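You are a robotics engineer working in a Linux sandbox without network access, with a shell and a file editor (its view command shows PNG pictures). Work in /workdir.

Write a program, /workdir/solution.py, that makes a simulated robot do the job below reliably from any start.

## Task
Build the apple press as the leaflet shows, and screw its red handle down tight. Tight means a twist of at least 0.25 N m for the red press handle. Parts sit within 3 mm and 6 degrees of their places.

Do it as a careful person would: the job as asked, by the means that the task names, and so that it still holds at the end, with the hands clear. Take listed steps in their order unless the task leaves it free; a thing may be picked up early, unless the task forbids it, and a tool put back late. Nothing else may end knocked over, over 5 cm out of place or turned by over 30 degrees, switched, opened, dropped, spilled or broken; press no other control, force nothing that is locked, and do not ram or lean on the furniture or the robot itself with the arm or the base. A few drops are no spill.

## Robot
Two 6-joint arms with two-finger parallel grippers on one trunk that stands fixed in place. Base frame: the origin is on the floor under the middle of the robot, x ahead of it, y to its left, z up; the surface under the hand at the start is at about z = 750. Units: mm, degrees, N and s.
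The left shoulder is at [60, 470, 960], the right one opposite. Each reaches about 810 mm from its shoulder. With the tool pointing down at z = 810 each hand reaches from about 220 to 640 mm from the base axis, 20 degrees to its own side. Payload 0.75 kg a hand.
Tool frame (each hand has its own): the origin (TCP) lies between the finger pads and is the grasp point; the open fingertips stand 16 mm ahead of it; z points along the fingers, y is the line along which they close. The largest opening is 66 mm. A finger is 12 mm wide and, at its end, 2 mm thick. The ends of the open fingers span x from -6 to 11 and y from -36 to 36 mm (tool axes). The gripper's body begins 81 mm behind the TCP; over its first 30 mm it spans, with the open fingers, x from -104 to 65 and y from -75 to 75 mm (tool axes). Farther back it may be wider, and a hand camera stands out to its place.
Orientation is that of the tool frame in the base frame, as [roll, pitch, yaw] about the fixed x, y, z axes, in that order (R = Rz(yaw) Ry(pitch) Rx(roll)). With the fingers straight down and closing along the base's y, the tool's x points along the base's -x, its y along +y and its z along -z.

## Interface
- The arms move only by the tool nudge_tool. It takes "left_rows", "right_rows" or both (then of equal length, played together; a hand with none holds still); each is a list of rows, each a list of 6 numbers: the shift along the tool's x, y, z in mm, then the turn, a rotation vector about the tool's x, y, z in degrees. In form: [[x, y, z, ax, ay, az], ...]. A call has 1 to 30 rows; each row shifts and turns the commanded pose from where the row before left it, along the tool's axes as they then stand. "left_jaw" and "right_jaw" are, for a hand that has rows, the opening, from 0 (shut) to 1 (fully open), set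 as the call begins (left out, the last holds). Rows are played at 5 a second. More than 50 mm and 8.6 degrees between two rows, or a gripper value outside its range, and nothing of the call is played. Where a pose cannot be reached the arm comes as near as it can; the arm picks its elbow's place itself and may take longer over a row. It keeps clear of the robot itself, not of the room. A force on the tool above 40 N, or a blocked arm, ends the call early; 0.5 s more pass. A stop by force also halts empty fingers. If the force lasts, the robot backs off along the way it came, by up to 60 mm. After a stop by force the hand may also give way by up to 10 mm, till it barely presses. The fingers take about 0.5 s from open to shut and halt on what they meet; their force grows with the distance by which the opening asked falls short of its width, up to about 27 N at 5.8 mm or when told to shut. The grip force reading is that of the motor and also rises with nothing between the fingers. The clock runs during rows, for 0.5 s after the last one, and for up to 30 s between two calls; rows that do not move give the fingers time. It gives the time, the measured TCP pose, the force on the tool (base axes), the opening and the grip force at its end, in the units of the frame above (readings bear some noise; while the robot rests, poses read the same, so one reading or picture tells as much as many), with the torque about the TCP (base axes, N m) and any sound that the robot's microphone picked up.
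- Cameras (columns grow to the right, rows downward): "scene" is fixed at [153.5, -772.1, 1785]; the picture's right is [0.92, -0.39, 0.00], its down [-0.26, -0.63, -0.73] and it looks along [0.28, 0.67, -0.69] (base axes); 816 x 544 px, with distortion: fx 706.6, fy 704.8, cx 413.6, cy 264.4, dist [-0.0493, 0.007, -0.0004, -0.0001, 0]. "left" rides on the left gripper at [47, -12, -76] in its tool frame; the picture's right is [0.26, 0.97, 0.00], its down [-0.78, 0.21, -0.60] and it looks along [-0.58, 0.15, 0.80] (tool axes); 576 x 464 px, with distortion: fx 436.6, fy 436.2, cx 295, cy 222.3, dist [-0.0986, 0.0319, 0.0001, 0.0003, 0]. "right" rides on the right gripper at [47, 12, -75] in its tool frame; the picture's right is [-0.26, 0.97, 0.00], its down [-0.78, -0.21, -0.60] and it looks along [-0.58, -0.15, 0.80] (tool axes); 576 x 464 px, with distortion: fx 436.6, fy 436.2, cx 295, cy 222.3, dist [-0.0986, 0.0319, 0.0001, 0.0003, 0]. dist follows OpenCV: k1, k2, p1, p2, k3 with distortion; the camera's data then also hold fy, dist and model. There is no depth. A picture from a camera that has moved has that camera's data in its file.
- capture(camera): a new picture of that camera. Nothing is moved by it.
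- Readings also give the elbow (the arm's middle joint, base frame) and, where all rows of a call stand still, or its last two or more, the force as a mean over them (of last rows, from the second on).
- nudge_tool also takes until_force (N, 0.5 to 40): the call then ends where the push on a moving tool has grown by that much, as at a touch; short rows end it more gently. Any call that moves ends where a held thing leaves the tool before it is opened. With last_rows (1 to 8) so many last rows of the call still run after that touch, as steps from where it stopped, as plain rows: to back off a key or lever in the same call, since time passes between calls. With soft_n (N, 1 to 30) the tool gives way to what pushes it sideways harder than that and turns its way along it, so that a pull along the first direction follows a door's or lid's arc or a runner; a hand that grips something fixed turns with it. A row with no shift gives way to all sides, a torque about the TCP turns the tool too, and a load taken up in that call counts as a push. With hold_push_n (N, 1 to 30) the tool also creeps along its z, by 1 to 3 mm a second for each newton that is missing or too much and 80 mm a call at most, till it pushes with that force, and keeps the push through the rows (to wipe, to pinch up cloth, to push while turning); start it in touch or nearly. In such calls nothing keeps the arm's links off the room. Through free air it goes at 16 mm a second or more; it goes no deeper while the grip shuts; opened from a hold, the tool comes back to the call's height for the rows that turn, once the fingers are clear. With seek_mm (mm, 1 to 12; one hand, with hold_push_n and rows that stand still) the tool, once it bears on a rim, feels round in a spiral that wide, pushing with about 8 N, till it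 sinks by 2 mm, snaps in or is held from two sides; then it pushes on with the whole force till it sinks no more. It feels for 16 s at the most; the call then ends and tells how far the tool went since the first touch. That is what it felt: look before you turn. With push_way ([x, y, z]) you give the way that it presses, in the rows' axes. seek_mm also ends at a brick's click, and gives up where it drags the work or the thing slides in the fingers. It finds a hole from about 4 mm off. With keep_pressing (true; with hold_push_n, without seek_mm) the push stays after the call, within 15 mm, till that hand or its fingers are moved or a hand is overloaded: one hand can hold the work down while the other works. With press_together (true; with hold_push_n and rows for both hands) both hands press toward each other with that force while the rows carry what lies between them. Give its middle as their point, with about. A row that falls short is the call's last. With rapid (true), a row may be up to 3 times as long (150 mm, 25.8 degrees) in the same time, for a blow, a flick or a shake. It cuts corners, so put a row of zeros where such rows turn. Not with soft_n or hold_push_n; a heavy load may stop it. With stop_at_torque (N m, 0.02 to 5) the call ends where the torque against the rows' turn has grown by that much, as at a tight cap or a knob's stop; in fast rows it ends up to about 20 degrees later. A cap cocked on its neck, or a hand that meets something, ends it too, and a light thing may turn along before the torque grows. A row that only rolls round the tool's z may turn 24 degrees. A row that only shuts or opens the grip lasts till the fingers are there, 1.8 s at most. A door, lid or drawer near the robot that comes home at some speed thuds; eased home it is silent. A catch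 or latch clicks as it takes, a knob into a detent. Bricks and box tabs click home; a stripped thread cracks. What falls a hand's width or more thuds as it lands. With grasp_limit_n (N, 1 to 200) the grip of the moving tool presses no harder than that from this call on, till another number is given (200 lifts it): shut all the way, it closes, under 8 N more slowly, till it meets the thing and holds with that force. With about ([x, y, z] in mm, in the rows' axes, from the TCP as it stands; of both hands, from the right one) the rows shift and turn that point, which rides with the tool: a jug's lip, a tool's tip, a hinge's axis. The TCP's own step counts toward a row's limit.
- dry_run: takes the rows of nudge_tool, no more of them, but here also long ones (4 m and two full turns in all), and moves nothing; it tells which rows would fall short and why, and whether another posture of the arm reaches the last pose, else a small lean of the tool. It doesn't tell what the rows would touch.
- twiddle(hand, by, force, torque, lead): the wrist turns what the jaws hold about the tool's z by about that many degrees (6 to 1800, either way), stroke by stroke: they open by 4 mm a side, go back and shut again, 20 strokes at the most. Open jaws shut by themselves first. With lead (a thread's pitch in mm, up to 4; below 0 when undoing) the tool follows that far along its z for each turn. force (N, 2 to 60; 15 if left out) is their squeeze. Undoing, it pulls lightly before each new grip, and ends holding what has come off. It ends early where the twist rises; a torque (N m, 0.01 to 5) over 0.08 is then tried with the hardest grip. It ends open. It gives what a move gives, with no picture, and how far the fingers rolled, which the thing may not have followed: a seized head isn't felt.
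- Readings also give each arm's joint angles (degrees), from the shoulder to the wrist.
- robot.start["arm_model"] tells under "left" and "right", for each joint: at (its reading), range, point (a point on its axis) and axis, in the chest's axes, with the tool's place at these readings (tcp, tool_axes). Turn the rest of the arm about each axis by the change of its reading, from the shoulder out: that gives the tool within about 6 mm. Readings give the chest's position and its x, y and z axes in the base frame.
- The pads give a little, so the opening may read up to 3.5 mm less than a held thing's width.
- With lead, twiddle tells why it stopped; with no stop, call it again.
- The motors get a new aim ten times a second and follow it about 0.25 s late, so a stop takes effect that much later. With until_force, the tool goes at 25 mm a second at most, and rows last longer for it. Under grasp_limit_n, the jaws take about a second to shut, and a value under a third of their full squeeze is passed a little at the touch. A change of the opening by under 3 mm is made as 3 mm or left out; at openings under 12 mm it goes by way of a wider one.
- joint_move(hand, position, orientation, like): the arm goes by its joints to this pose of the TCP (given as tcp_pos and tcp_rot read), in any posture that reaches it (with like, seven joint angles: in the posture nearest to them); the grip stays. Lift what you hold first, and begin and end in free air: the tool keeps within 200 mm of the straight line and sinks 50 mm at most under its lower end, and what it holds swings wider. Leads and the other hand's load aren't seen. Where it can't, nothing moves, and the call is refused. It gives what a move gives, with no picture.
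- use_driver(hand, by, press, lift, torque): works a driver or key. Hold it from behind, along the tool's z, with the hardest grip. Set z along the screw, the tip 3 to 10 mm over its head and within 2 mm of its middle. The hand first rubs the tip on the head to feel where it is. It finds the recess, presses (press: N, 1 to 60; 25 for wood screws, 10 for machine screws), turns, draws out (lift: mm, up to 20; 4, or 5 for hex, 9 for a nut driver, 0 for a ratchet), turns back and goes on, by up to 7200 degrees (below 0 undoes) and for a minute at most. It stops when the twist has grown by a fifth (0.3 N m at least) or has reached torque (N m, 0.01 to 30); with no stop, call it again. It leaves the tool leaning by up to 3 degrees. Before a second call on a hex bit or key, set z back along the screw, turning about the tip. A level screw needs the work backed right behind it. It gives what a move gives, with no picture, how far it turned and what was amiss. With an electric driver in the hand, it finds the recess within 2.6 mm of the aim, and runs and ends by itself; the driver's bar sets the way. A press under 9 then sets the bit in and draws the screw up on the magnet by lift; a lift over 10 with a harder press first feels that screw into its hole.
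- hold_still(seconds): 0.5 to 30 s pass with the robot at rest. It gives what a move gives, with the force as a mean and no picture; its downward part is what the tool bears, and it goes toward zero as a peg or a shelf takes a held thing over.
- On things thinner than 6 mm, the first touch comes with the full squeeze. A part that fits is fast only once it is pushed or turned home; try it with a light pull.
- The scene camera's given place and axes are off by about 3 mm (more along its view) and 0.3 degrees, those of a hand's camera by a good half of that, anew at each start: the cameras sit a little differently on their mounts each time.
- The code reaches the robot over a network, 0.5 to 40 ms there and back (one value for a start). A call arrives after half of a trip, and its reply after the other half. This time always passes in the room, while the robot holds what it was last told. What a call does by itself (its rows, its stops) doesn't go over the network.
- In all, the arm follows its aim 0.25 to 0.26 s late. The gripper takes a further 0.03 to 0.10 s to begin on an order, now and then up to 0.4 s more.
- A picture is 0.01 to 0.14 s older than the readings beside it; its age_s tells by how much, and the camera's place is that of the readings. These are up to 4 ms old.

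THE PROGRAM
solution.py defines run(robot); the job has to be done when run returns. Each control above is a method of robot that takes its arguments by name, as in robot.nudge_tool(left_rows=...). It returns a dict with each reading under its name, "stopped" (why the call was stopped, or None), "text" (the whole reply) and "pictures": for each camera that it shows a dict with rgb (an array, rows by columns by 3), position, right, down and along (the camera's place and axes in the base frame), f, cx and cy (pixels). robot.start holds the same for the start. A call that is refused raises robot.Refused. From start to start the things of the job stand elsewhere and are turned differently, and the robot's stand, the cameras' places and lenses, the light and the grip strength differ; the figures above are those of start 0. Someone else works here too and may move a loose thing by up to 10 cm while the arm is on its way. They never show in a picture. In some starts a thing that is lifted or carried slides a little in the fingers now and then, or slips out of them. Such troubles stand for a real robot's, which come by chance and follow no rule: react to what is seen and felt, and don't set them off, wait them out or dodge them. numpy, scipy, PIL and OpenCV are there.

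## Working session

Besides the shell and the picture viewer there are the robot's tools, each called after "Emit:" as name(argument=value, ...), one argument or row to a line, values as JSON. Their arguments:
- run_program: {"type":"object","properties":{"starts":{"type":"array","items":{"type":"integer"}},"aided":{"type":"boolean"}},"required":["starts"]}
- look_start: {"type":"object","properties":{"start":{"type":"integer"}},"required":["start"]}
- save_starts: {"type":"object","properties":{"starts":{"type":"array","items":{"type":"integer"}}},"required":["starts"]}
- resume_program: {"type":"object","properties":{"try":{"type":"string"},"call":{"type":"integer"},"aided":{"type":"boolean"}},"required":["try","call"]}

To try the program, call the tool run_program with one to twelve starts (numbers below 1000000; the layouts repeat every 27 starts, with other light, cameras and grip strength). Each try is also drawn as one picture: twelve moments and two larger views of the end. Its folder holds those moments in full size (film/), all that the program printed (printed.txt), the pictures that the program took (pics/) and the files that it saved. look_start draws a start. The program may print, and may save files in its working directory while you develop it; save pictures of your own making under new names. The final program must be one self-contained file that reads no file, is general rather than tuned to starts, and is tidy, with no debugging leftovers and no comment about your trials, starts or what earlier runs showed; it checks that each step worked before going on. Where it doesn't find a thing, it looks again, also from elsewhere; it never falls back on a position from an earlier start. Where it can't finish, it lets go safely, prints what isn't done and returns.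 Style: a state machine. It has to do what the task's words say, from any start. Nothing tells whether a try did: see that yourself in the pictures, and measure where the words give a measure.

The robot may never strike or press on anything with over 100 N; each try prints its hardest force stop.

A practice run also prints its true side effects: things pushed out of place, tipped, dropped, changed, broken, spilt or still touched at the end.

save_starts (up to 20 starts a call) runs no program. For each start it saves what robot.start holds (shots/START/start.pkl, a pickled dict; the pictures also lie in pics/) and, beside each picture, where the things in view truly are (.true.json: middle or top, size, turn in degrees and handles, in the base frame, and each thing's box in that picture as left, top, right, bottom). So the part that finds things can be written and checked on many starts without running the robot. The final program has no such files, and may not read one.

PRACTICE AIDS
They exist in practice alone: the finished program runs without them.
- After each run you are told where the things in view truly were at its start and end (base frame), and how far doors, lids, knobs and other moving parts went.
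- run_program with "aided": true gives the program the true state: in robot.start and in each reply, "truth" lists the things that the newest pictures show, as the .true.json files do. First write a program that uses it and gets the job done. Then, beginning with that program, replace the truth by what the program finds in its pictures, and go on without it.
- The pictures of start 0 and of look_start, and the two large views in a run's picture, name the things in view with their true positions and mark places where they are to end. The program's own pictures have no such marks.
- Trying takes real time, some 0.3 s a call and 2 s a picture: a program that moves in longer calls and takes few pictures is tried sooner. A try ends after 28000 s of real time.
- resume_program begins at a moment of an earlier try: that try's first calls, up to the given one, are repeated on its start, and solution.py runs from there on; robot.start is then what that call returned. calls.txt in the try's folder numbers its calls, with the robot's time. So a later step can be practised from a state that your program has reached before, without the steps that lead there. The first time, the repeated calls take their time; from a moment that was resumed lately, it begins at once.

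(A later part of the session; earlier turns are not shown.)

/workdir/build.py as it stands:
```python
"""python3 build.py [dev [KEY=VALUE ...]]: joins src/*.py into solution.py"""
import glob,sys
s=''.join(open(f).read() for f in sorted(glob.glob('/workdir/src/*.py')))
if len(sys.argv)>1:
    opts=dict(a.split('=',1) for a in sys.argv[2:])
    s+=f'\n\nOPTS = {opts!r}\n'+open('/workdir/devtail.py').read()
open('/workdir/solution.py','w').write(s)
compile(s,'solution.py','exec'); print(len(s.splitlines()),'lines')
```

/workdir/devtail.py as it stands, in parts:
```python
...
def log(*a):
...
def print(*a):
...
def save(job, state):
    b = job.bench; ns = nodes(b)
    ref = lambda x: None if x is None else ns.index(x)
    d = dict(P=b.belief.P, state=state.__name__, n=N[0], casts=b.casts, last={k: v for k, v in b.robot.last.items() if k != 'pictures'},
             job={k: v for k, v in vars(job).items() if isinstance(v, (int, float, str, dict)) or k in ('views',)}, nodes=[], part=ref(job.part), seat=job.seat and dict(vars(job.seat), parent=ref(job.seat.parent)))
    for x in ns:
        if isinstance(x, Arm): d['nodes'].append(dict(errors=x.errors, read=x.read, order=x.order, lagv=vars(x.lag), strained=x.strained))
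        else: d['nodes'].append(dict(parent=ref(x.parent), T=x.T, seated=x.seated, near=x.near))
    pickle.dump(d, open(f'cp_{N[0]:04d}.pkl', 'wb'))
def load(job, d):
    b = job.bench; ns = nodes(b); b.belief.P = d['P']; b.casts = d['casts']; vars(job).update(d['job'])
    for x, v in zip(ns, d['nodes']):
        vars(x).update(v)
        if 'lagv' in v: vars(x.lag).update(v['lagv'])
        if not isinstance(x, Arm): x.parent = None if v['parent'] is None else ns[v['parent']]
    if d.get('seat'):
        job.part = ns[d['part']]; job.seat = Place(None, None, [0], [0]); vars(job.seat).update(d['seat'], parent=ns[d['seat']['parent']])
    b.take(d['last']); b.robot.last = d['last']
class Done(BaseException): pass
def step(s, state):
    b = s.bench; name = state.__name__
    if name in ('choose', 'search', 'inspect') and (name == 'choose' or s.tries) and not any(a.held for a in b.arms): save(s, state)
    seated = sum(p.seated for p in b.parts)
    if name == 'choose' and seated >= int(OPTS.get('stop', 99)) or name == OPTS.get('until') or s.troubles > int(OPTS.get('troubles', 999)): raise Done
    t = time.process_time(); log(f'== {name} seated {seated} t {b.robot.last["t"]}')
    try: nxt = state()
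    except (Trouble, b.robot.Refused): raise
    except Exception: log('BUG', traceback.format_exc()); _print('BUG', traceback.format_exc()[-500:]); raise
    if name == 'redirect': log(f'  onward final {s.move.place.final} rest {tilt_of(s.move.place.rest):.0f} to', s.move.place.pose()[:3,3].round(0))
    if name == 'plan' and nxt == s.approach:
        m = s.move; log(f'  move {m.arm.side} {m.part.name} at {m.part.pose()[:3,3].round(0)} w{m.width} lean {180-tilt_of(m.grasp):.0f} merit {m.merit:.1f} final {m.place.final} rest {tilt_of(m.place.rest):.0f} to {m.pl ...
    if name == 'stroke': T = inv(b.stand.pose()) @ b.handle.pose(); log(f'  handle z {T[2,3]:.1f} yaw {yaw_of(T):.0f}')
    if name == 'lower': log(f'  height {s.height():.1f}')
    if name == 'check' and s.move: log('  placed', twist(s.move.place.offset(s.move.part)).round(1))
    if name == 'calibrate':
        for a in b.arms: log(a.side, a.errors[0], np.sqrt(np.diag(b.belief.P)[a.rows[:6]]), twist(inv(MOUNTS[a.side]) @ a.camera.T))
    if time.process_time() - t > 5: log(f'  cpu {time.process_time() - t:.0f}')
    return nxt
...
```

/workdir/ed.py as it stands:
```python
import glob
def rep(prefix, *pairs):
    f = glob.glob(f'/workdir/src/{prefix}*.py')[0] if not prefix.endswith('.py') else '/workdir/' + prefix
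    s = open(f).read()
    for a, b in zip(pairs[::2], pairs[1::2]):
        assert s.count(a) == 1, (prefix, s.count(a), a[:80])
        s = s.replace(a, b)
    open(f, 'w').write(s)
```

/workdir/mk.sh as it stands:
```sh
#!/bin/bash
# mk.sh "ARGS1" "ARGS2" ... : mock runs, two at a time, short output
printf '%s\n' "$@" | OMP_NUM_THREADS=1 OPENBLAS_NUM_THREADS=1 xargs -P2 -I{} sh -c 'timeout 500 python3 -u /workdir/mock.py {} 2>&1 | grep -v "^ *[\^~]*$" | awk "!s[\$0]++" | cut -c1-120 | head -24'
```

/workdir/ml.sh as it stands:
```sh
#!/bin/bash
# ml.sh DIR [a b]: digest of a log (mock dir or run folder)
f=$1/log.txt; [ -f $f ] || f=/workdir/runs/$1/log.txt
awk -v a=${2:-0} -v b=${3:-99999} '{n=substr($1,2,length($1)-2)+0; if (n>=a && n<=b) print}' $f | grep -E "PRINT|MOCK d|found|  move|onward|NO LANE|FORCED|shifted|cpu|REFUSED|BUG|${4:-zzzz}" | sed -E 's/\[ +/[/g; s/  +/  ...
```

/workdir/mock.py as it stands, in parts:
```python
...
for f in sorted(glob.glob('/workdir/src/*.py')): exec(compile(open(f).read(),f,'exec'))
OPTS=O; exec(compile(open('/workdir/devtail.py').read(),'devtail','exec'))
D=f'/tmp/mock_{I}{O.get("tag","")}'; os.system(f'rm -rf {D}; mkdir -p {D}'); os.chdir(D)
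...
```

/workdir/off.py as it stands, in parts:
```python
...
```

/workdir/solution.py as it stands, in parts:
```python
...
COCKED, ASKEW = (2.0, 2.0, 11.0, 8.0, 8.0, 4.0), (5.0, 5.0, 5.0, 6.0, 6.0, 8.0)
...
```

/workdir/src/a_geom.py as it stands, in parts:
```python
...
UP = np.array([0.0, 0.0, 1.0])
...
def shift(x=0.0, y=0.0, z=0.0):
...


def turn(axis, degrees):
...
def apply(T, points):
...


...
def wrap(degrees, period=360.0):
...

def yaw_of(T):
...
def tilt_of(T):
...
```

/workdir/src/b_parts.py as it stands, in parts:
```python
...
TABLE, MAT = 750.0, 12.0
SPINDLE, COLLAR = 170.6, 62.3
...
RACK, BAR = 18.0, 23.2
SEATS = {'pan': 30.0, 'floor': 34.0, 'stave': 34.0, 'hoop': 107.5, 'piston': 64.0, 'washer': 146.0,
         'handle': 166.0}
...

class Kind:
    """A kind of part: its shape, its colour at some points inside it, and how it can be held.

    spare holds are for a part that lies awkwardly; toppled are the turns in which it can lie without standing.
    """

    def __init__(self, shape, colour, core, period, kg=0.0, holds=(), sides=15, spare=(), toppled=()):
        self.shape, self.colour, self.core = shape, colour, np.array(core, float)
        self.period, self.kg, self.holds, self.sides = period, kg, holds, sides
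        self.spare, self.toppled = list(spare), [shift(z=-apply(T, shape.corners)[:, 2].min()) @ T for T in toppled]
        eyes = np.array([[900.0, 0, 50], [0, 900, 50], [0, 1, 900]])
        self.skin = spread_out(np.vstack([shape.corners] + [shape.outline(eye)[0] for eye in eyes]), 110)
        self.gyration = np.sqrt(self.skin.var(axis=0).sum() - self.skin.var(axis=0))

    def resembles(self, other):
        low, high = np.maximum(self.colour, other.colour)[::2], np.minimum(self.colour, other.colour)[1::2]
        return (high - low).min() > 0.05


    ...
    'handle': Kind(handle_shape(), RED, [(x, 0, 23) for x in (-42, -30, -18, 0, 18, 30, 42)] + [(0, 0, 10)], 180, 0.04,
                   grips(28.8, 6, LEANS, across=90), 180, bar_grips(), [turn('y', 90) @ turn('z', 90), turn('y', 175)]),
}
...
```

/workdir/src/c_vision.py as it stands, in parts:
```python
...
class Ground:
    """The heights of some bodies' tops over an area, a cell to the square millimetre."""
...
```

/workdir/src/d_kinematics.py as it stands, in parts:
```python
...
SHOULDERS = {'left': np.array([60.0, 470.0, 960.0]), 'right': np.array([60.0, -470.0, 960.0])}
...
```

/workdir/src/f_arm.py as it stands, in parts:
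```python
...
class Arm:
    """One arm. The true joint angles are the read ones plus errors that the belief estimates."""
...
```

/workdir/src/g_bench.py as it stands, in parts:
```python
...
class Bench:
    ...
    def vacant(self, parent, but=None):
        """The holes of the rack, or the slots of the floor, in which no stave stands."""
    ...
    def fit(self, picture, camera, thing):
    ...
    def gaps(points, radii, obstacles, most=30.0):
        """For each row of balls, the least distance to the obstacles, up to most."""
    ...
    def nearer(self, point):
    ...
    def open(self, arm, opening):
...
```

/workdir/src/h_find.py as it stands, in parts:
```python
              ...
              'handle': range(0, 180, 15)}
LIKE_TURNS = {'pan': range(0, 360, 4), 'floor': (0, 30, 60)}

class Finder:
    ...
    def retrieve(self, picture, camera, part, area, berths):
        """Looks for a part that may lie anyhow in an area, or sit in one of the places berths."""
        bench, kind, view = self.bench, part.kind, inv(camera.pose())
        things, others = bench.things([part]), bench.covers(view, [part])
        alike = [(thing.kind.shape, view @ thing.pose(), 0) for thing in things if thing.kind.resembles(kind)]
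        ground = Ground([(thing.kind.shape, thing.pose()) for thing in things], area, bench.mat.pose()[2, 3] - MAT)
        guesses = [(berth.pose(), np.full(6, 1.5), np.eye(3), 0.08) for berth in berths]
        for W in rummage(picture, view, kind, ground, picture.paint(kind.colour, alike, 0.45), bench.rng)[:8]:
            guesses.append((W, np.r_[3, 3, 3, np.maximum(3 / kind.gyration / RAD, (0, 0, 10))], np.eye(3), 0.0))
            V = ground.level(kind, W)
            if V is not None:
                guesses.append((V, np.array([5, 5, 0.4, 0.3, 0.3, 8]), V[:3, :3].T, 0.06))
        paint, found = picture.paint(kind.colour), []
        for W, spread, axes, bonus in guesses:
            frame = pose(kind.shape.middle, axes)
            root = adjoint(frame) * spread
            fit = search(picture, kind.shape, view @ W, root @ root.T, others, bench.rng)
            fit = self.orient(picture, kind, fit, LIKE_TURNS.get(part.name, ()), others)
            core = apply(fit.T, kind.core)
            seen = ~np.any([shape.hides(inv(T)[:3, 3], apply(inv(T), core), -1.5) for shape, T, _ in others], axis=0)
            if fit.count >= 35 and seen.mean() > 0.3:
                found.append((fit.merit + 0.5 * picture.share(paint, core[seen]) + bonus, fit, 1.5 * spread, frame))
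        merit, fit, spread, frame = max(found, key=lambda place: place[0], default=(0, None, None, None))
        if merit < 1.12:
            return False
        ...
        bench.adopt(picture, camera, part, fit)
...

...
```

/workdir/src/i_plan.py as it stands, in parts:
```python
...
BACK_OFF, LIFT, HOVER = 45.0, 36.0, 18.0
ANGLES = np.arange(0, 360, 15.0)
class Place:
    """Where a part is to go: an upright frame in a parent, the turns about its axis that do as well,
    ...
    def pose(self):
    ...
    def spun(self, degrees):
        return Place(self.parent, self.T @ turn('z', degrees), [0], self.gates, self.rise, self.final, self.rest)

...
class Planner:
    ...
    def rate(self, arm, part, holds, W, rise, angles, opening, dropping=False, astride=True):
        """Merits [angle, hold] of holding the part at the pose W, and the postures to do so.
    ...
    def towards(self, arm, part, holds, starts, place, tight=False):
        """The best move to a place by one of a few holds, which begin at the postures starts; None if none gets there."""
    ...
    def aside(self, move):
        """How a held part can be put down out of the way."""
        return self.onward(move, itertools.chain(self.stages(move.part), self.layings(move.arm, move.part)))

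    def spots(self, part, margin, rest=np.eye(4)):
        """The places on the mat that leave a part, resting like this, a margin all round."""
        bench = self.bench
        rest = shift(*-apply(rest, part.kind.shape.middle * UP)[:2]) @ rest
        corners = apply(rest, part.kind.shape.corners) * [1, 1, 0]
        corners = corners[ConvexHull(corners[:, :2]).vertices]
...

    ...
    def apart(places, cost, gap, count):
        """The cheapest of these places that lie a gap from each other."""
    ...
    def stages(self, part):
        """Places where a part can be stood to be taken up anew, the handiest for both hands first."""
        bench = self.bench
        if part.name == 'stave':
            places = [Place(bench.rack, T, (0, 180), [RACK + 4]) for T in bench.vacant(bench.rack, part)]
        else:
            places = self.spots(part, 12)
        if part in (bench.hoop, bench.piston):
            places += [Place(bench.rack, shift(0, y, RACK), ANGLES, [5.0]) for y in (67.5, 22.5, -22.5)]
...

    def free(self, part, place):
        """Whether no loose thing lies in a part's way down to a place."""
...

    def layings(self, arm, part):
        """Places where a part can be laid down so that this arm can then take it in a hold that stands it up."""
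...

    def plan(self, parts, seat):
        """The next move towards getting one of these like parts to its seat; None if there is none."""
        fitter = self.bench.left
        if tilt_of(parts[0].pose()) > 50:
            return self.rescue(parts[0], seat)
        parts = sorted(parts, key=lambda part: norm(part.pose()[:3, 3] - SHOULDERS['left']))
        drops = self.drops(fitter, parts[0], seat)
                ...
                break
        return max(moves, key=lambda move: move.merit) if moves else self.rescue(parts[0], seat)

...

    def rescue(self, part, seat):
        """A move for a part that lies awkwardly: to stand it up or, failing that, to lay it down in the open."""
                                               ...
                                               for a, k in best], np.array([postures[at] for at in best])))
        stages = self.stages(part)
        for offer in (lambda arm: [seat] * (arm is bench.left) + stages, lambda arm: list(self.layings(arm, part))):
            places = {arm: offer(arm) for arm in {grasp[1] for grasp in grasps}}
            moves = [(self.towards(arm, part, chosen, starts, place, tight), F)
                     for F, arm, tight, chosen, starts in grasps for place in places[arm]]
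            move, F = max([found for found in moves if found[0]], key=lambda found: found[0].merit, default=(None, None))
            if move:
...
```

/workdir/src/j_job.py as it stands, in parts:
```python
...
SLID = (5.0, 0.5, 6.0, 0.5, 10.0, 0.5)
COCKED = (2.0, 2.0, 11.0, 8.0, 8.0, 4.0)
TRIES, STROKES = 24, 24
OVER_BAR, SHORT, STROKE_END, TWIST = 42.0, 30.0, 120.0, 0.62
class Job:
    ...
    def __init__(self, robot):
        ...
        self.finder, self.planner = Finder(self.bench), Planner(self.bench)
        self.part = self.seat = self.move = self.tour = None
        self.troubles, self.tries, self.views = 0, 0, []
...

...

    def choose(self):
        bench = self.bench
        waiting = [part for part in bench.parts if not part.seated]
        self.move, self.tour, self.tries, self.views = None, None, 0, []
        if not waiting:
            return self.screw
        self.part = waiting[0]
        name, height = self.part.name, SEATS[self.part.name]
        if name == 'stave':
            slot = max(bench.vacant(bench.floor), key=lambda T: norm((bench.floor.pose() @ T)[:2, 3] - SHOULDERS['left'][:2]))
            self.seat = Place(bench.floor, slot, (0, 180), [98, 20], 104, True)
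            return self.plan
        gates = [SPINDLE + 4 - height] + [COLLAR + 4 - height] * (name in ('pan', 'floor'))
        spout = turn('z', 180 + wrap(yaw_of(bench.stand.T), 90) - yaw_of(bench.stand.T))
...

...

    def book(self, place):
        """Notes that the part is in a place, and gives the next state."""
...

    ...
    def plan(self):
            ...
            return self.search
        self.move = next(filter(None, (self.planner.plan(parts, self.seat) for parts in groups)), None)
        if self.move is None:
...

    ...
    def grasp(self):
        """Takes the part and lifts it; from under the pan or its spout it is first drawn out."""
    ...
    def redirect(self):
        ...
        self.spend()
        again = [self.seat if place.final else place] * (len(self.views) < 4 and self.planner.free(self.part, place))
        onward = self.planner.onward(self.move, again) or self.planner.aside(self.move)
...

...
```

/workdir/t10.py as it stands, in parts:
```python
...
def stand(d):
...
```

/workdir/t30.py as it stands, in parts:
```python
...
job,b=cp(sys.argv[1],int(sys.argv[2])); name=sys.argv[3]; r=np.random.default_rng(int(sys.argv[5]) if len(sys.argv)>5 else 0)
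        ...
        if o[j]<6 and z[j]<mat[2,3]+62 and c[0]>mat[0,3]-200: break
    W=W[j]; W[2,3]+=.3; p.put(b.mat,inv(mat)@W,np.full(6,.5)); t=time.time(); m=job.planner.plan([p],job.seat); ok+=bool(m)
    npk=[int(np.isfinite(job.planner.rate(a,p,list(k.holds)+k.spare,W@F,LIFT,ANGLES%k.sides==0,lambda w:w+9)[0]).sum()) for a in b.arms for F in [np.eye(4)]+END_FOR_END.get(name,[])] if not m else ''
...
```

```bash
cd /workdir && cat > /tmp/e6.py <<'EOF'
from ed import rep
s = open('/workdir/src/i_plan.py').read()
a, b = s.index('    def layings(self'), s.index('    def plan(self')
s = s[:a] + '''    def layings(self, part):
        """Places, the nearest first, where a part can be laid down and then be taken in a hold that stands it up."""
        kind, at = part.kind, part.pose()[:3, 3]
        for place in self.apart(self.spots(part, 20, kind.toppled[0]) if kind.toppled else [], lambda point: norm(point - at), 60, 24):
            holds = [hold._replace(T=place.rest @ turn('z', a) @ hold.T) for hold in kind.spare
                     for a in range(0, 360, max(kind.sides, 90)) if hold.T[2, 2] < -0.42]
            merits = self.rate(self.bench.nearer(place.pose()[:3, 3]), part, [hold for hold in holds if hold.T[2, 2] < -0.5],
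                               place.pose(), LIFT, np.isin(ANGLES, place.spins[::2]), lambda width: width + 20, astride=False)[0]
            spins = ANGLES[merits.max(axis=1) > 0.8]
            for rest, a in itertools.product(kind.toppled[:2], range(0, 360, kind.sides)) if len(spins) else ():
                yield Place(place.parent, place.T, spins, place.gates, rest=shift(*place.rest[:2, 3], -rest[0, 3] * 0) @ rest @ turn('z', a))

''' + s[b:]
open('/workdir/src/i_plan.py', 'w').write(s)
rep('i_', "rest=shift(*place.rest[:2, 3], -rest[0, 3] * 0) @ rest @ turn('z', a))", "rest=rest @ turn('z', a))",
"        rest = shift(*-apply(rest, part.kind.shape.middle * UP)[:2]) @ rest\n", "",
"kind.toppled[0]) if kind.toppled else []", "kind.toppled[0]) if kind.spare else []",
"itertools.product(kind.toppled[:2], range", "itertools.product(kind.toppled, range",
"self.layings(move.arm, move.part)", "self.layings(move.part)",
"""        stages = self.stages(part)
        for offer in (lambda arm: [seat] * (arm is bench.left) + stages, lambda arm: list(self.layings(arm, part))):
            places = {arm: offer(arm) for arm in {grasp[1] for grasp in grasps}}
            moves = [(self.towards(arm, part, chosen, starts, place, tight), F)
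                     for F, arm, tight, chosen, starts in grasps for place in places[arm]]
""", """        for places in itertools.chain([seats + self.stages(part)], zip(self.layings(part))) if grasps else ():
            moves = [(self.towards(arm, part, chosen, starts, place, tight), F) for F, arm, tight, chosen, starts in grasps
                     for place in places if arm is bench.left or not place.final]
""", "    def rescue(self, part, seat):", "    def rescue(self, part, seats):",
'''    def plan(self, parts, seat):
        """The next move towards getting one of these like parts to its seat; None if there is none."""
        fitter = self.bench.left
        if tilt_of(parts[0].pose()) > 50:
            return self.rescue(parts[0], seat)
''', '''    def plan(self, parts, seats):
        """The next move towards getting one of these like parts to a seat, the first if it can be; None if there is none."""
        fitter, seat = self.bench.left, seats[0]
        if tilt_of(parts[0].pose()) > 50:
            return self.rescue(parts[0], seats)
''', "if moves else self.rescue(parts[0], seat)", "if moves else self.rescue(parts[0], seats)",
"        return Place(self.parent, self.T @ turn('z', degrees), [0], self.gates, self.rise, self.final, self.rest)",
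"        spins = (self.spins - degrees) % 360\n        return Place(self.parent, self.T @ turn('z', degrees), spins, self.gates, self.rise, self.final, self.rest)",
'''    def spots(self, part''', '''    def seats(self, part):
        """Where a part belongs in the press; for a stave, the free slots, the farthest first."""
        bench, height = self.bench, SEATS[part.name]
        if part.name == 'stave':
            slots = [Place(bench.floor, T, (0, 180), [98, 20], 104, True) for T in bench.vacant(bench.floor, part)]
            return sorted(slots, key=lambda slot: -norm((slot.pose()[:3, 3] - SHOULDERS['left'])[:2]))
        gates = [SPINDLE + 4 - height] + [COLLAR + 4 - height] * (part.name in ('pan', 'floor'))
        spins = ANGLES[ANGLES % {'pan': 360, 'floor': 90}.get(part.name, 15) == 0]
        if part.name == 'hoop':
            return [Place(bench.floor, shift(z=height - SEATS['floor']), spins, gates + [21], final=True)]
        spout = turn('z', 180 + wrap(yaw_of(bench.stand.T), 90) - yaw_of(bench.stand.T))
        return [Place(bench.stand, shift(z=height) @ spout, spins, gates, final=True)]

    def holes(self, stave):
        return [Place(self.bench.rack, T, (0, 180), [RACK + 4]) for T in self.bench.vacant(self.bench.rack, stave)]

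    def spots(self, part''', '''        if part.name == 'stave':
            places = [Place(bench.rack, T, (0, 180), [RACK + 4]) for T in bench.vacant(bench.rack, part)]
        else:
            places = self.spots(part, 12)
''', '''        places = self.holes(part) if part.name == 'stave' else self.spots(part, 12)
''', "    def plan(self, parts, seats):", "    def plan(self, parts):", "        fitter, seat = self.bench.left, seats[0]\n", "        fitter, seats = self.bench.left, self.seats(parts[0])\n        seat = next((seat for seat in seats if self.free(parts[0], seat)), seats[0])\n")
rep('b_', "[shift(z=-apply(T, shape.corners)[:, 2].min()) @ T for T in toppled]", "[laid(shape, T) for T in toppled]",
"class Kind:\n", '''def laid(shape, T):
    """The pose in which a shape, turned by T, lies on z = 0 with its middle over the origin."""
    return shift(*-apply(T, shape.middle * UP)[:2], -apply(T, shape.corners)[:, 2].min()) @ T


class Kind:
''', "[turn('y', 90) @ turn('z', 90), turn('y', 175)]", "[turn('y', 90) @ turn('z', 90), turn('y', 175)]")
s = open('/workdir/src/j_job.py').read()
a, b = s.index('    def choose(self):'), s.index('    def book(self')
s = s[:a] + '''    def choose(self):
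        waiting = [part for part in self.bench.parts if not part.seated]
        self.move, self.tour, self.tries, self.views = None, None, 0, []
        if not waiting:
            return self.screw
        self.part = waiting[0]
        return self.plan if self.part.name == 'stave' else self.inspect if self.part.T is not None else self.search

    def berths(self):
        """The places into which the part may have fallen by itself."""
        return self.planner.seats(self.part) + self.planner.holes(self.part) * (self.part.name == 'stave')

''' + s[b:]
open('/workdir/src/j_job.py', 'w').write(s)
rep('j_', "self.planner.plan(parts, self.seat)", "self.planner.plan(parts)", "[self.seat if place.final else place] *", "[place] *",
"self.part = self.seat = self.move", "self.part = self.move")
rep('devtail.py', ", seat=job.seat and dict(vars(job.seat), parent=ref(job.seat.parent)))", ")",
"""    if d.get('seat'):
        job.part = ns[d['part']]; job.seat = Place(None, None, [0], [0]); vars(job.seat).update(d['seat'], parent=ns[d['seat']['parent']])
""", "    if d.get('part'): job.part = ns[d['part']]\n")
rep('t30.py', "plan([p],job.seat)", "plan([p])")
EOF
PYTHONPATH=/workdir python3 /tmp/e6.py; export OMP_NUM_THREADS=1 OPENBLAS_NUM_THREADS=1; python3 t30.py 023_start66 270 stave 24 > /tmp/a.txt & (python3 t30.py 023_start66 731 piston 8 1;  python3 t30.py 023_start76 1000 handle 0 2>/dev/null;  python3 t30.py 023_start66 808 handle 12 1 ) > /tmp/b.txt; wait; grep -v "m.* stage\|m.* seat" /tmp/a.txt | tr -s ' '; tr -s ' ' < /tmp/b.txt
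```

```text
[-112 -167 27] tilt 101 az 74 roll 0.3 l w20 L74 m3 lay 4s
[ 8 -215 31] tilt 65 az -33 roll 0.9 r w8 L90 m1 lay 3s
[ -46 -233 20] tilt 80 az 120 roll -0.5 NONE [0, 0, 0, 0] 3s
[-164 -259 27] tilt 92 az 103 roll 0.1 NONE [0, 0, 0, 0] 4s
[-56 -94 15] tilt 96 az 160 roll 0.5 NONE [0, 0, 0, 0] 3s
[ -86 -318 16] tilt 84 az 106 roll 0.6 NONE [0, 0, 0, 0] 3s
[-188 -264 27] tilt 94 az 91 roll -0.8 NONE [0, 0, 0, 0] 3s
[ -41 -105 37] tilt 80 az 58 roll 0.4 r w20 L74 m1 lay 4s
[ -65 -135 29] tilt 92 az 57 roll 0.5 NONE [0, 0, 0, 0] 4s
ok 18Traceback (most recent call last):
  File "/workdir/t30.py", line 6, in <module>
    job.choose(); p=[x for x in b.parts if x.name==name and not x.seated][0]; k=p.kind; S=b.stand.pose()[:3,3]; mat=b.mat.pose()
                    ~~~~~~~~~~~~~~~~~~~~~~~~~~~~~~~~~~~~~~~~~~~~~~~~~~~~~^^^
IndexError: list index out of range
Traceback (most recent call last):
  File "/workdir/t30.py", line 6, in <module>
    job.choose(); p=[x for x in b.parts if x.name==name and not x.seated][0]; k=p.kind; S=b.stand.pose()[:3,3]; mat=b.mat.pose()
                    ~~~~~~~~~~~~~~~~~~~~~~~~~~~~~~~~~~~~~~~~~~~~~~~~~~~~~^^^
IndexError: list index out of range
```

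```bash
cd /workdir && export OMP_NUM_THREADS=1 OPENBLAS_NUM_THREADS=1; (python3 t30.py 023_start66 659 piston 12 1; python3 t30.py 023_start66 731 washer 6 1) > /tmp/a.txt & (python3 t30.py 023_start66 769 handle 16 1 ) > /tmp/b.txt; wait; cat /tmp/a.txt /tmp/b.txt | tr -s ' ' | sed 's/ roll [-0-9.]*//'
```

```text
[ 25 -164 29] tilt 112 az -77 r w25.7 L72 m5 stage 5s
[ 18 -336 29] tilt 112 az 70 r w25.7 L110 m8 lay 6s
[ -47 -316 29] tilt 112 az -34 r w25.7 L72 m5 stage 5s
[ 4 -234 29] tilt 112 az -83 r w25.7 L72 m6 stage 6s
[ -14 -288 43] tilt 0 az 0 l w25.7 L42 m6 seat 2s
[ -46 -265 29] tilt 111 az -45 r w25.7 L72 m6 stage 6s
[ -18 -141 29] tilt 112 az -91 r w25.7 L72 m6 stage 7s
[ -24 -398 24] tilt 103 az 71 r w25.7 L72 m3 stage 2s
[ 18 -238 29] tilt 112 az 77 r w25.7 L110 m2 lay 8s
[ -59 -311 43] tilt 0 az 0 l w25.7 L42 m6 seat 2s
[ 15 -321 43] tilt 0 az 0 r w25.7 L0 m6 stage 8s
[ -21 -144 43] tilt 0 az 0 l w25.7 L12 m8 seat 3s
ok 12
[-127 -6 18] tilt 90 az 70 NONE [0, 0, 0, 0] 9s
[-164 -58 18] tilt 90 az -27 NONE [0, 0, 0, 0] 5s
[-140 35 18] tilt 90 az -83 l w32 L52 m4 seat 6s
[-124 -66 7] tilt 0 az 0 l w32 L0 m8 seat 4s
[-135 -81 18] tilt 90 az -37 l w32 L52 m1 seat 6s
[-58 -93 18] tilt 90 az -91 r w32 L52 m2 stage 9s
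ok 4
[-61 130 19] tilt 175 az -77 NONE [4, 0] 18s
[-119 235 18] tilt 178 az -148 NONE [10, 0] 21s
[-180 176 16] tilt 90 az -27 l w12 L90 m7 seat 9s
[-148 289 16] tilt 90 az -83 l w12 L90 m6 seat 9s
[-128 112 18] tilt 0 az 0 l w28.8 L0 m9 seat 2s
[-135 88 18] tilt 180 az -31 NONE [0, 0] 1s
[-157 117 18] tilt 177 az 48 NONE [8, 0] 17s
[-82 155 16] tilt 90 az 77 l w12 L90 m7 seat 9s
[-187 137 18] tilt 0 az 0 l w28.8 L0 m9 seat 2s
[-124 168 18] tilt 0 az 0 l w28.8 L0 m9 seat 1s
[-80 64 26] tilt 33 az 166 l w28.8 L22 m7 seat 2s
[-21 119 18] tilt 179 az -98 NONE [2, 0] 18s
[-33 188 18] tilt 179 az 27 NONE [6, 0] 16s
[-68 93 32] tilt 152 az -66 NONE [2, 0] 16s
[-51 80 43] tilt 135 az -32 NONE [6, 0] 15s
[-74 204 18] tilt 0 az 0 l w28.8 L0 m9 seat 1s
ok 8
```

```bash
cd /workdir && sed -i 's/timeout 500/timeout 270/' mk.sh && ./mk.sh "12 skip=15 throw=piston n=4" "13 skip=17 throw=handle n=5" "14 skip=0 throw=pan n=3" "15 skip=9 throw=stave n=5 seed=3"
```

```text
mock 13 {'skip': '17', 'throw': 'handle', 'n': '5', 'quiet': 1}
[51] throw [ -40. -180.   14.] tilt 90  -> ok calls 33 tries 2 true z 166 tilt 0 r 0
[87] throw [ -90. -307.   21.] tilt 33  -> ok calls 47 tries 3 true z 166 tilt 0 r 0
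[136] throw [-58. 164.  14.] tilt 90  -> ok calls 30 tries 2 true z 166 tilt 0 r 0
[168] throw [ 65. 123.  16.] tilt 179BUG Traceback (most recent call last):
  File "devtail", line 124, in step
    return r
  File "/workdir/src/j_job.py", line 264, in redirect
    again = [place] * (len(self.views) < 4 and self.planner.free(self.part, place))
TypeError: can't multiply sequence by non-int of type 'numpy.bool'
BUG Traceback (most recent call last):
  -> FAILED calls 25 tries 10 true z 70 tilt 179 r 179
  -> FAILED calls 26 tries 11 true z 70 tilt 179 r 179
seated 17 troubles 5 real 110 cpu 110
mock 12 {'skip': '15', 'throw': 'piston', 'n': '4', 'quiet': 1}
[45] throw [ -24. -396.   41.] tilt 0  -> ok calls 61 tries 3 true z 64 tilt 0 r 0
[109] throw [ -13. -220.   27.] tilt 112  -> ok calls 58 tries 3 true z 64 tilt 0 r 0
[169] throw [ -26. -323.   27.] tilt 112  -> ok calls 55 tries 3 true z 64 tilt 0 r 0
[227] throw [-101.  207.   27.] tilt 112  -> ok calls 86 tries 4 true z 64 tilt 0 r 0
seated 16 troubles 0 real 142 cpu 141
mock 15 {'skip': '9', 'throw': 'stave', 'n': '5', 'seed': '3', 'quiet': 1}
[47] throw [-165.   78.   29.] tilt 112  -> ok calls 36 tries 2 true z 34 tilt 0 r 52
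[86] throw [-40.  50.  53.] tilt 109  -> ok calls 34 tries 2 true z 34 tilt 0 r 52
[122] throw [-180. -417.   10.] tilt 74  -> ok calls 69 tries 3 true z 34 tilt 0 r 52
[193] throw [-155.  -52.   10.] tilt 90  -> ok calls 61 tries 3 true z 34 tilt 0 r 52
[256] throw [ -18. -240.   20.] tilt 72  -> ok calls 92 tries 4 true z 34 tilt 0 r 52
seated 10 troubles 0 real 141 cpu 139
mock 14 {'skip': '0', 'throw': 'pan', 'n': '3', 'quiet': 1}
[48] throw [ -31. -127.   57.] tilt 30
```

```bash
cd /workdir && PYTHONPATH=/workdir python3 -c "
from ed import rep
rep('i_', '''        return self.bench.gaps(skin, np.zeros(len(part.kind.skin)), loose).min() > 2''', '''        return bool(self.bench.gaps(skin, np.zeros(len(part.kind.skin)), loose).min() > 2)''')"; ./ml.sh /tmp/mock_14 46 999 "==" | head -20;  ./ml.sh /tmp/mock_13 168 190 "==" | head
```

```text
[47] cpu 17
[47] == choose seated 0 t 55.5
[48] MOCK d throw [502 53 819] tilt 30
[48] == search seated 0 t 57.5
[55] found s pan n232 s0.73 [503.6 -33.2 766.1] yaw -85.0 tilt 29.7
[55] cpu 30
[55] == inspect seated 0 t 64.5
[58] cpu 10
[58] == search seated 0 t 67.0
[63] found s pan n235 s0.73 [503.5 -32.4 766.6] yaw -76.6 tilt 29.5
[63] cpu 12
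[63] == inspect seated 0 t 73.5
[67] cpu 7
[67] == search seated 0 t 78.0
[126] PRINT search: the pan is not found
[126] == recover seated 0 t 129.5
[126] == search seated 0 t 129.5
[168] MOCK d throw [548 254 778] tilt 179
[168] == search seated 17 t 199.7
[172] found l handle n97 s0.82 [547.2 255.1 747.5] yaw 7.1 tilt 2.5
[172] == inspect seated 17 t 203.1
[175] found l handle n97 s0.75 [547.5 255.2 747.3] yaw 7.0 tilt 2.6
[175] == found seated 17 t 205.6
[175] == plan seated 17 t 205.6
[175] move left handle at [547 255 747] w12 lean 0 merit 4.7 final False rest 0 to [320 57 762] [-23 57 52 1 74 150
[175] cpu 5
[175] == approach seated 17 t 205.6
```

```bash
cd /workdir && cat > /tmp/e7.py <<'EOF'
from ed import rep
rep('h_', """        ground = Ground([(thing.kind.shape, thing.pose()) for thing in things], area, bench.mat.pose()[2, 3] - MAT)
        guesses = [(berth.pose(), np.full(6, 1.5), np.eye(3), 0.08) for berth in berths]
""", """        bodies = [(thing.kind.shape, thing.pose()) for thing in things]
        ground = Ground(bodies, area, bench.mat.pose()[2, 3] - MAT)
        guesses = [(berth.pose(), np.array(COCKED) / 2, np.eye(3), 0.08, []) for berth in berths]
""", "(0, 0, 10))], np.eye(3), 0.0))", "(0, 0, 10))], np.eye(3), 0.0, bodies))", "V[:3, :3].T, 0.06))", "V[:3, :3].T, 0.06, bodies))",
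"for W, spread, axes, bonus in guesses:", "for W, spread, axes, bonus, solid in guesses:",
"            if fit.count >= 35 and seen.mean() > 0.3:\n", """            sunk = -bench.gaps(apply(camera.pose() @ fit.T, kind.skin)[None], np.zeros(len(kind.skin)), solid)[0]
            if fit.count >= 35 and seen.mean() > 0.3 and sunk < 4:
""", "LIKE_TURNS = {", "COCKED = (2.0, 2.0, 11.0, 8.0, 8.0, 4.0)\nLIKE_TURNS = {")
rep('j_', "COCKED = (2.0, 2.0, 11.0, 8.0, 8.0, 4.0)\n", "")
rep('devtail.py', "    t = time.process_time(); log(", """    if name == 'withdraw' and 'lenient' in OPTS and s.part and not s.part.seated: print('SKIP', s.part.name); s.part.seated = True; return s.choose
    t = time.process_time(); log(""")
EOF
PYTHONPATH=/workdir python3 /tmp/e7.py
./mk.sh "17 troubles=3 skip=12" "20 troubles=3 stop=4 drop=pan:1,stave:0.5"; python3 build.py dev stop=4 troubles=12 quiet=1 drop=pan:0.5,floor:0.5,stave:0.5
```

```text
mock 20 {'troubles': '3', 'stop': '4', 'drop': 'pan:1,stave:0.5'}
[60] carry: forced drop
[182] reseat: the fingers missed the stave
[233] carry: forced drop
[274] carry: forced drop
seated 3 troubles 4 real 86 cpu 86
mock 17 {'troubles': '3', 'skip': '12'}
[412] The press is built and its handle is tight.
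seated 18 troubles 0 real 89 cpu 89
2574 lines
```

```bash
cd /workdir && ./ml.sh /tmp/mock_20 150 186 "==|MOCK|see . stave" 125 | head -32
```

```text
[155] see r stave n112 s0.95 u1 d327 OK off [-0.4 0.7 0 0.3 0.2 -0.1] sd [0.7 0.9 0.6 0.5 0.4 3.1]
[155] == lower seated 2 t 180.2
[157] == release seated 2 t 182.2
[159] MOCK dropped stave from 30 at [576 109 762]
[160] == check seated 2 t 186.3
[162] found r stave n66 s0.89 [576.3 104.4 762.8] yaw -29.6 tilt 1.1
[162] shifted stave [-1.9 -1 -32.4 -0.8 -0.7 0.5]
[168] found r stave n66 s0.85 [577.4 109.1 761.2] yaw -29.7 tilt 0.3
[168] shifted stave [-3.3 3.6 -34.2 0.2 -0.3 0.4]
[174] see l stave n58 s0.61 u34 d275 OK off [0.2 3.2 -13.3 -1.5 6.5 15.2] sd [1.1 1 5 3 3 4.3]
[174] shifted stave [-0.1 2.9 -13.2 -1.5 6.5 7.5]
[174] == reseat seated 2 t 202.7
[182] PRINT reseat: the fingers missed the stave
[182] == recover seated 2 t 214.2
[183] == inspect seated 2 t 216.5
```

```bash
cd /workdir && ./ml.sh /tmp/mock_20 40 160 "MOCK|placed|follow" 125 | head -24; grep -E "^\[(149|15[0-8])\]" /tmp/mock_20/log.txt | sed -E 's/\[ +/[/g; s/  +/ /g; s/\. / /g' | cut -c1-120 | grep -v "==" | tail -9
```

```text
[45] cpu 11
[48] found l pan n371 s0.74 [558.7 329.9 761.4] yaw 178.9 tilt 0.0
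[48] == found seated 0 t 54.0
[48] move left pan at [559 330 761] w6 lean 52 merit 6.1 final True rest 0 to [533 130 791] [4 53 74 -40 89 139] [-19 49 76 -
[58] follow l pan n12 from [491 367 822] to [465 167 978] zmax 979 xmin 465
[59] FORCED DROP pan [550 270 863]
[60] MOCK dropped pan from 102 at [550 269 762]
[60] PRINT carry: forced drop
[66] found l pan n387 s0.80 [550.4 269.6 761.3] yaw 180.0 tilt 0.1
[66] cpu 9
[69] found l pan n349 s0.76 [550.5 269.6 761.3] yaw -179.9 tilt 0.1
[69] == found seated 0 t 78.1
[69] move left pan at [550 270 761] w6 lean 52 merit 6.1 final True rest 0 to [533 130 791] [-3 51 79 -45 83 136] [-19 49 76 
[78] follow l pan n12 from [482 305 822] to [466 166 978] zmax 978 xmin 466
[97] MOCK seated pan miss 4.1 z -11.4
[100] placed [-0 -0.2 -0 0.1 0 0.4]
[105] found l floor n566 s0.89 [361.2 521.1 761.3] yaw -3.9 tilt 0.0
[105] == found seated 1 t 118.5
[105] move left floor at [361 521 761] w34.8 lean 46 merit 5.8 final True rest 0 to [534 130 795] [-16 28 122 46 64 -150] [-4
[115] follow l floor n20 from [361 518 834] to [530 129 991] zmax 991 xmin 390
[131] MOCK seated floor miss 4.0 z -11.4
[134] placed [-0.1 0.1 -0.3 -0 -0.2 -0 ]
[134] move left stave at [363 -23 762] w20 lean 32 merit 4.2 final True rest 0 to [579 104 795] [-68 44 67 34 61 -83] [-36 40
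[145] follow l stave n12 from [362 -22 895] to [577 106 996] zmax 996 xmin 381
[155] see r pan n333 s0.80 u1 d368 OK off [0.1 -0.4 -0.3 0 -0 0 ] sd [0.2 0.7 0.4 0.3 0.2 0.3]
[155] see r floor n441 s0.90 u0 d365 OK off [-0.3 -0 -0.1 0 0 -0 ] sd [0.8 0.3 0.4 0.2 0.3 0.3]
[155] see r stand n203 s0.90 u1 d384 OK off [0.2 -0.3 0.2 -0 -0 -0 ] sd [0.3 0.8 0.4 0.3 0.1 0.3]
[155] see r stave n112 s0.95 u1 d327 OK off [-0.4 0.7 0 0.3 0.2 -0.1] sd [0.7 0.9 0.6 0.5 0.4 3.1]
[155] height 26.0
[156] glide l miss [-0 -0 -0.] [0 -0 -0.1] F [0 0 0] w19.0
[157] glide l miss [0 0 -0.] [0 0 0.] F [0 0 0] w19.0
[157] height 10.0
[158] glide l miss [-0.8 2.9 -13.3] [0.8 0.9 0.2] F [0 0 0] w19.0
```

```bash
cd /workdir && tar czf bak/src_$(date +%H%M).tgz src devtail.py && ls bak | tail -3 && wc -l src/*.py devtail.py solution.py && cat ml.sh && cat lg.sh && ls runs | tail -15
```

```text
src_0330.tgz
src_0520.tgz
src_0602.tgz
   229 src/a_geom.py
   170 src/b_parts.py
   282 src/c_vision.py
   113 src/d_kinematics.py
    85 src/e_belief.py
   230 src/f_arm.py
   379 src/g_bench.py
   178 src/h_find.py
   255 src/i_plan.py
   488 src/j_job.py
     5 src/z_run.py
   157 devtail.py
  2574 solution.py
  5145 total
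#!/bin/bash
# ml.sh DIR [a b]: digest of a log (mock dir or run folder)
f=$1/log.txt; [ -f $f ] || f=/workdir/runs/$1/log.txt
awk -v a=${2:-0} -v b=${3:-99999} '{n=substr($1,2,length($1)-2)+0; if (n>=a && n<=b) print}' $f | grep -E "PRINT|MOCK d|found|  move|onward|NO LANE|FORCED|shifted|cpu|REFUSED|BUG|${4:-zzzz}" | sed -E 's/\[ +/[/g; s/  +/ /g; s/\. / /g; s/\.\]/]/g' | cut -c1-${5:-115}
#!/bin/bash
# lg.sh RUN from to [width]
awk -v a=$2 -v b=$3 '{n=substr($1,2,length($1)-2)+0; if (n>=a && n<=b) print}' /workdir/runs/$1/log.txt | grep -v "None {.stops so" | sed -E 's/\[ +/[/g; s/  +/ /g; s/\. / /g; s/\.\]/]/g' | cut -c1-${4:-150}
022_start2
023_start66
023_start67
023_start68
023_start70
023_start71
023_start72
023_start73
023_start74
023_start75
023_start76
023_start77
023_start78
m15
m2
```

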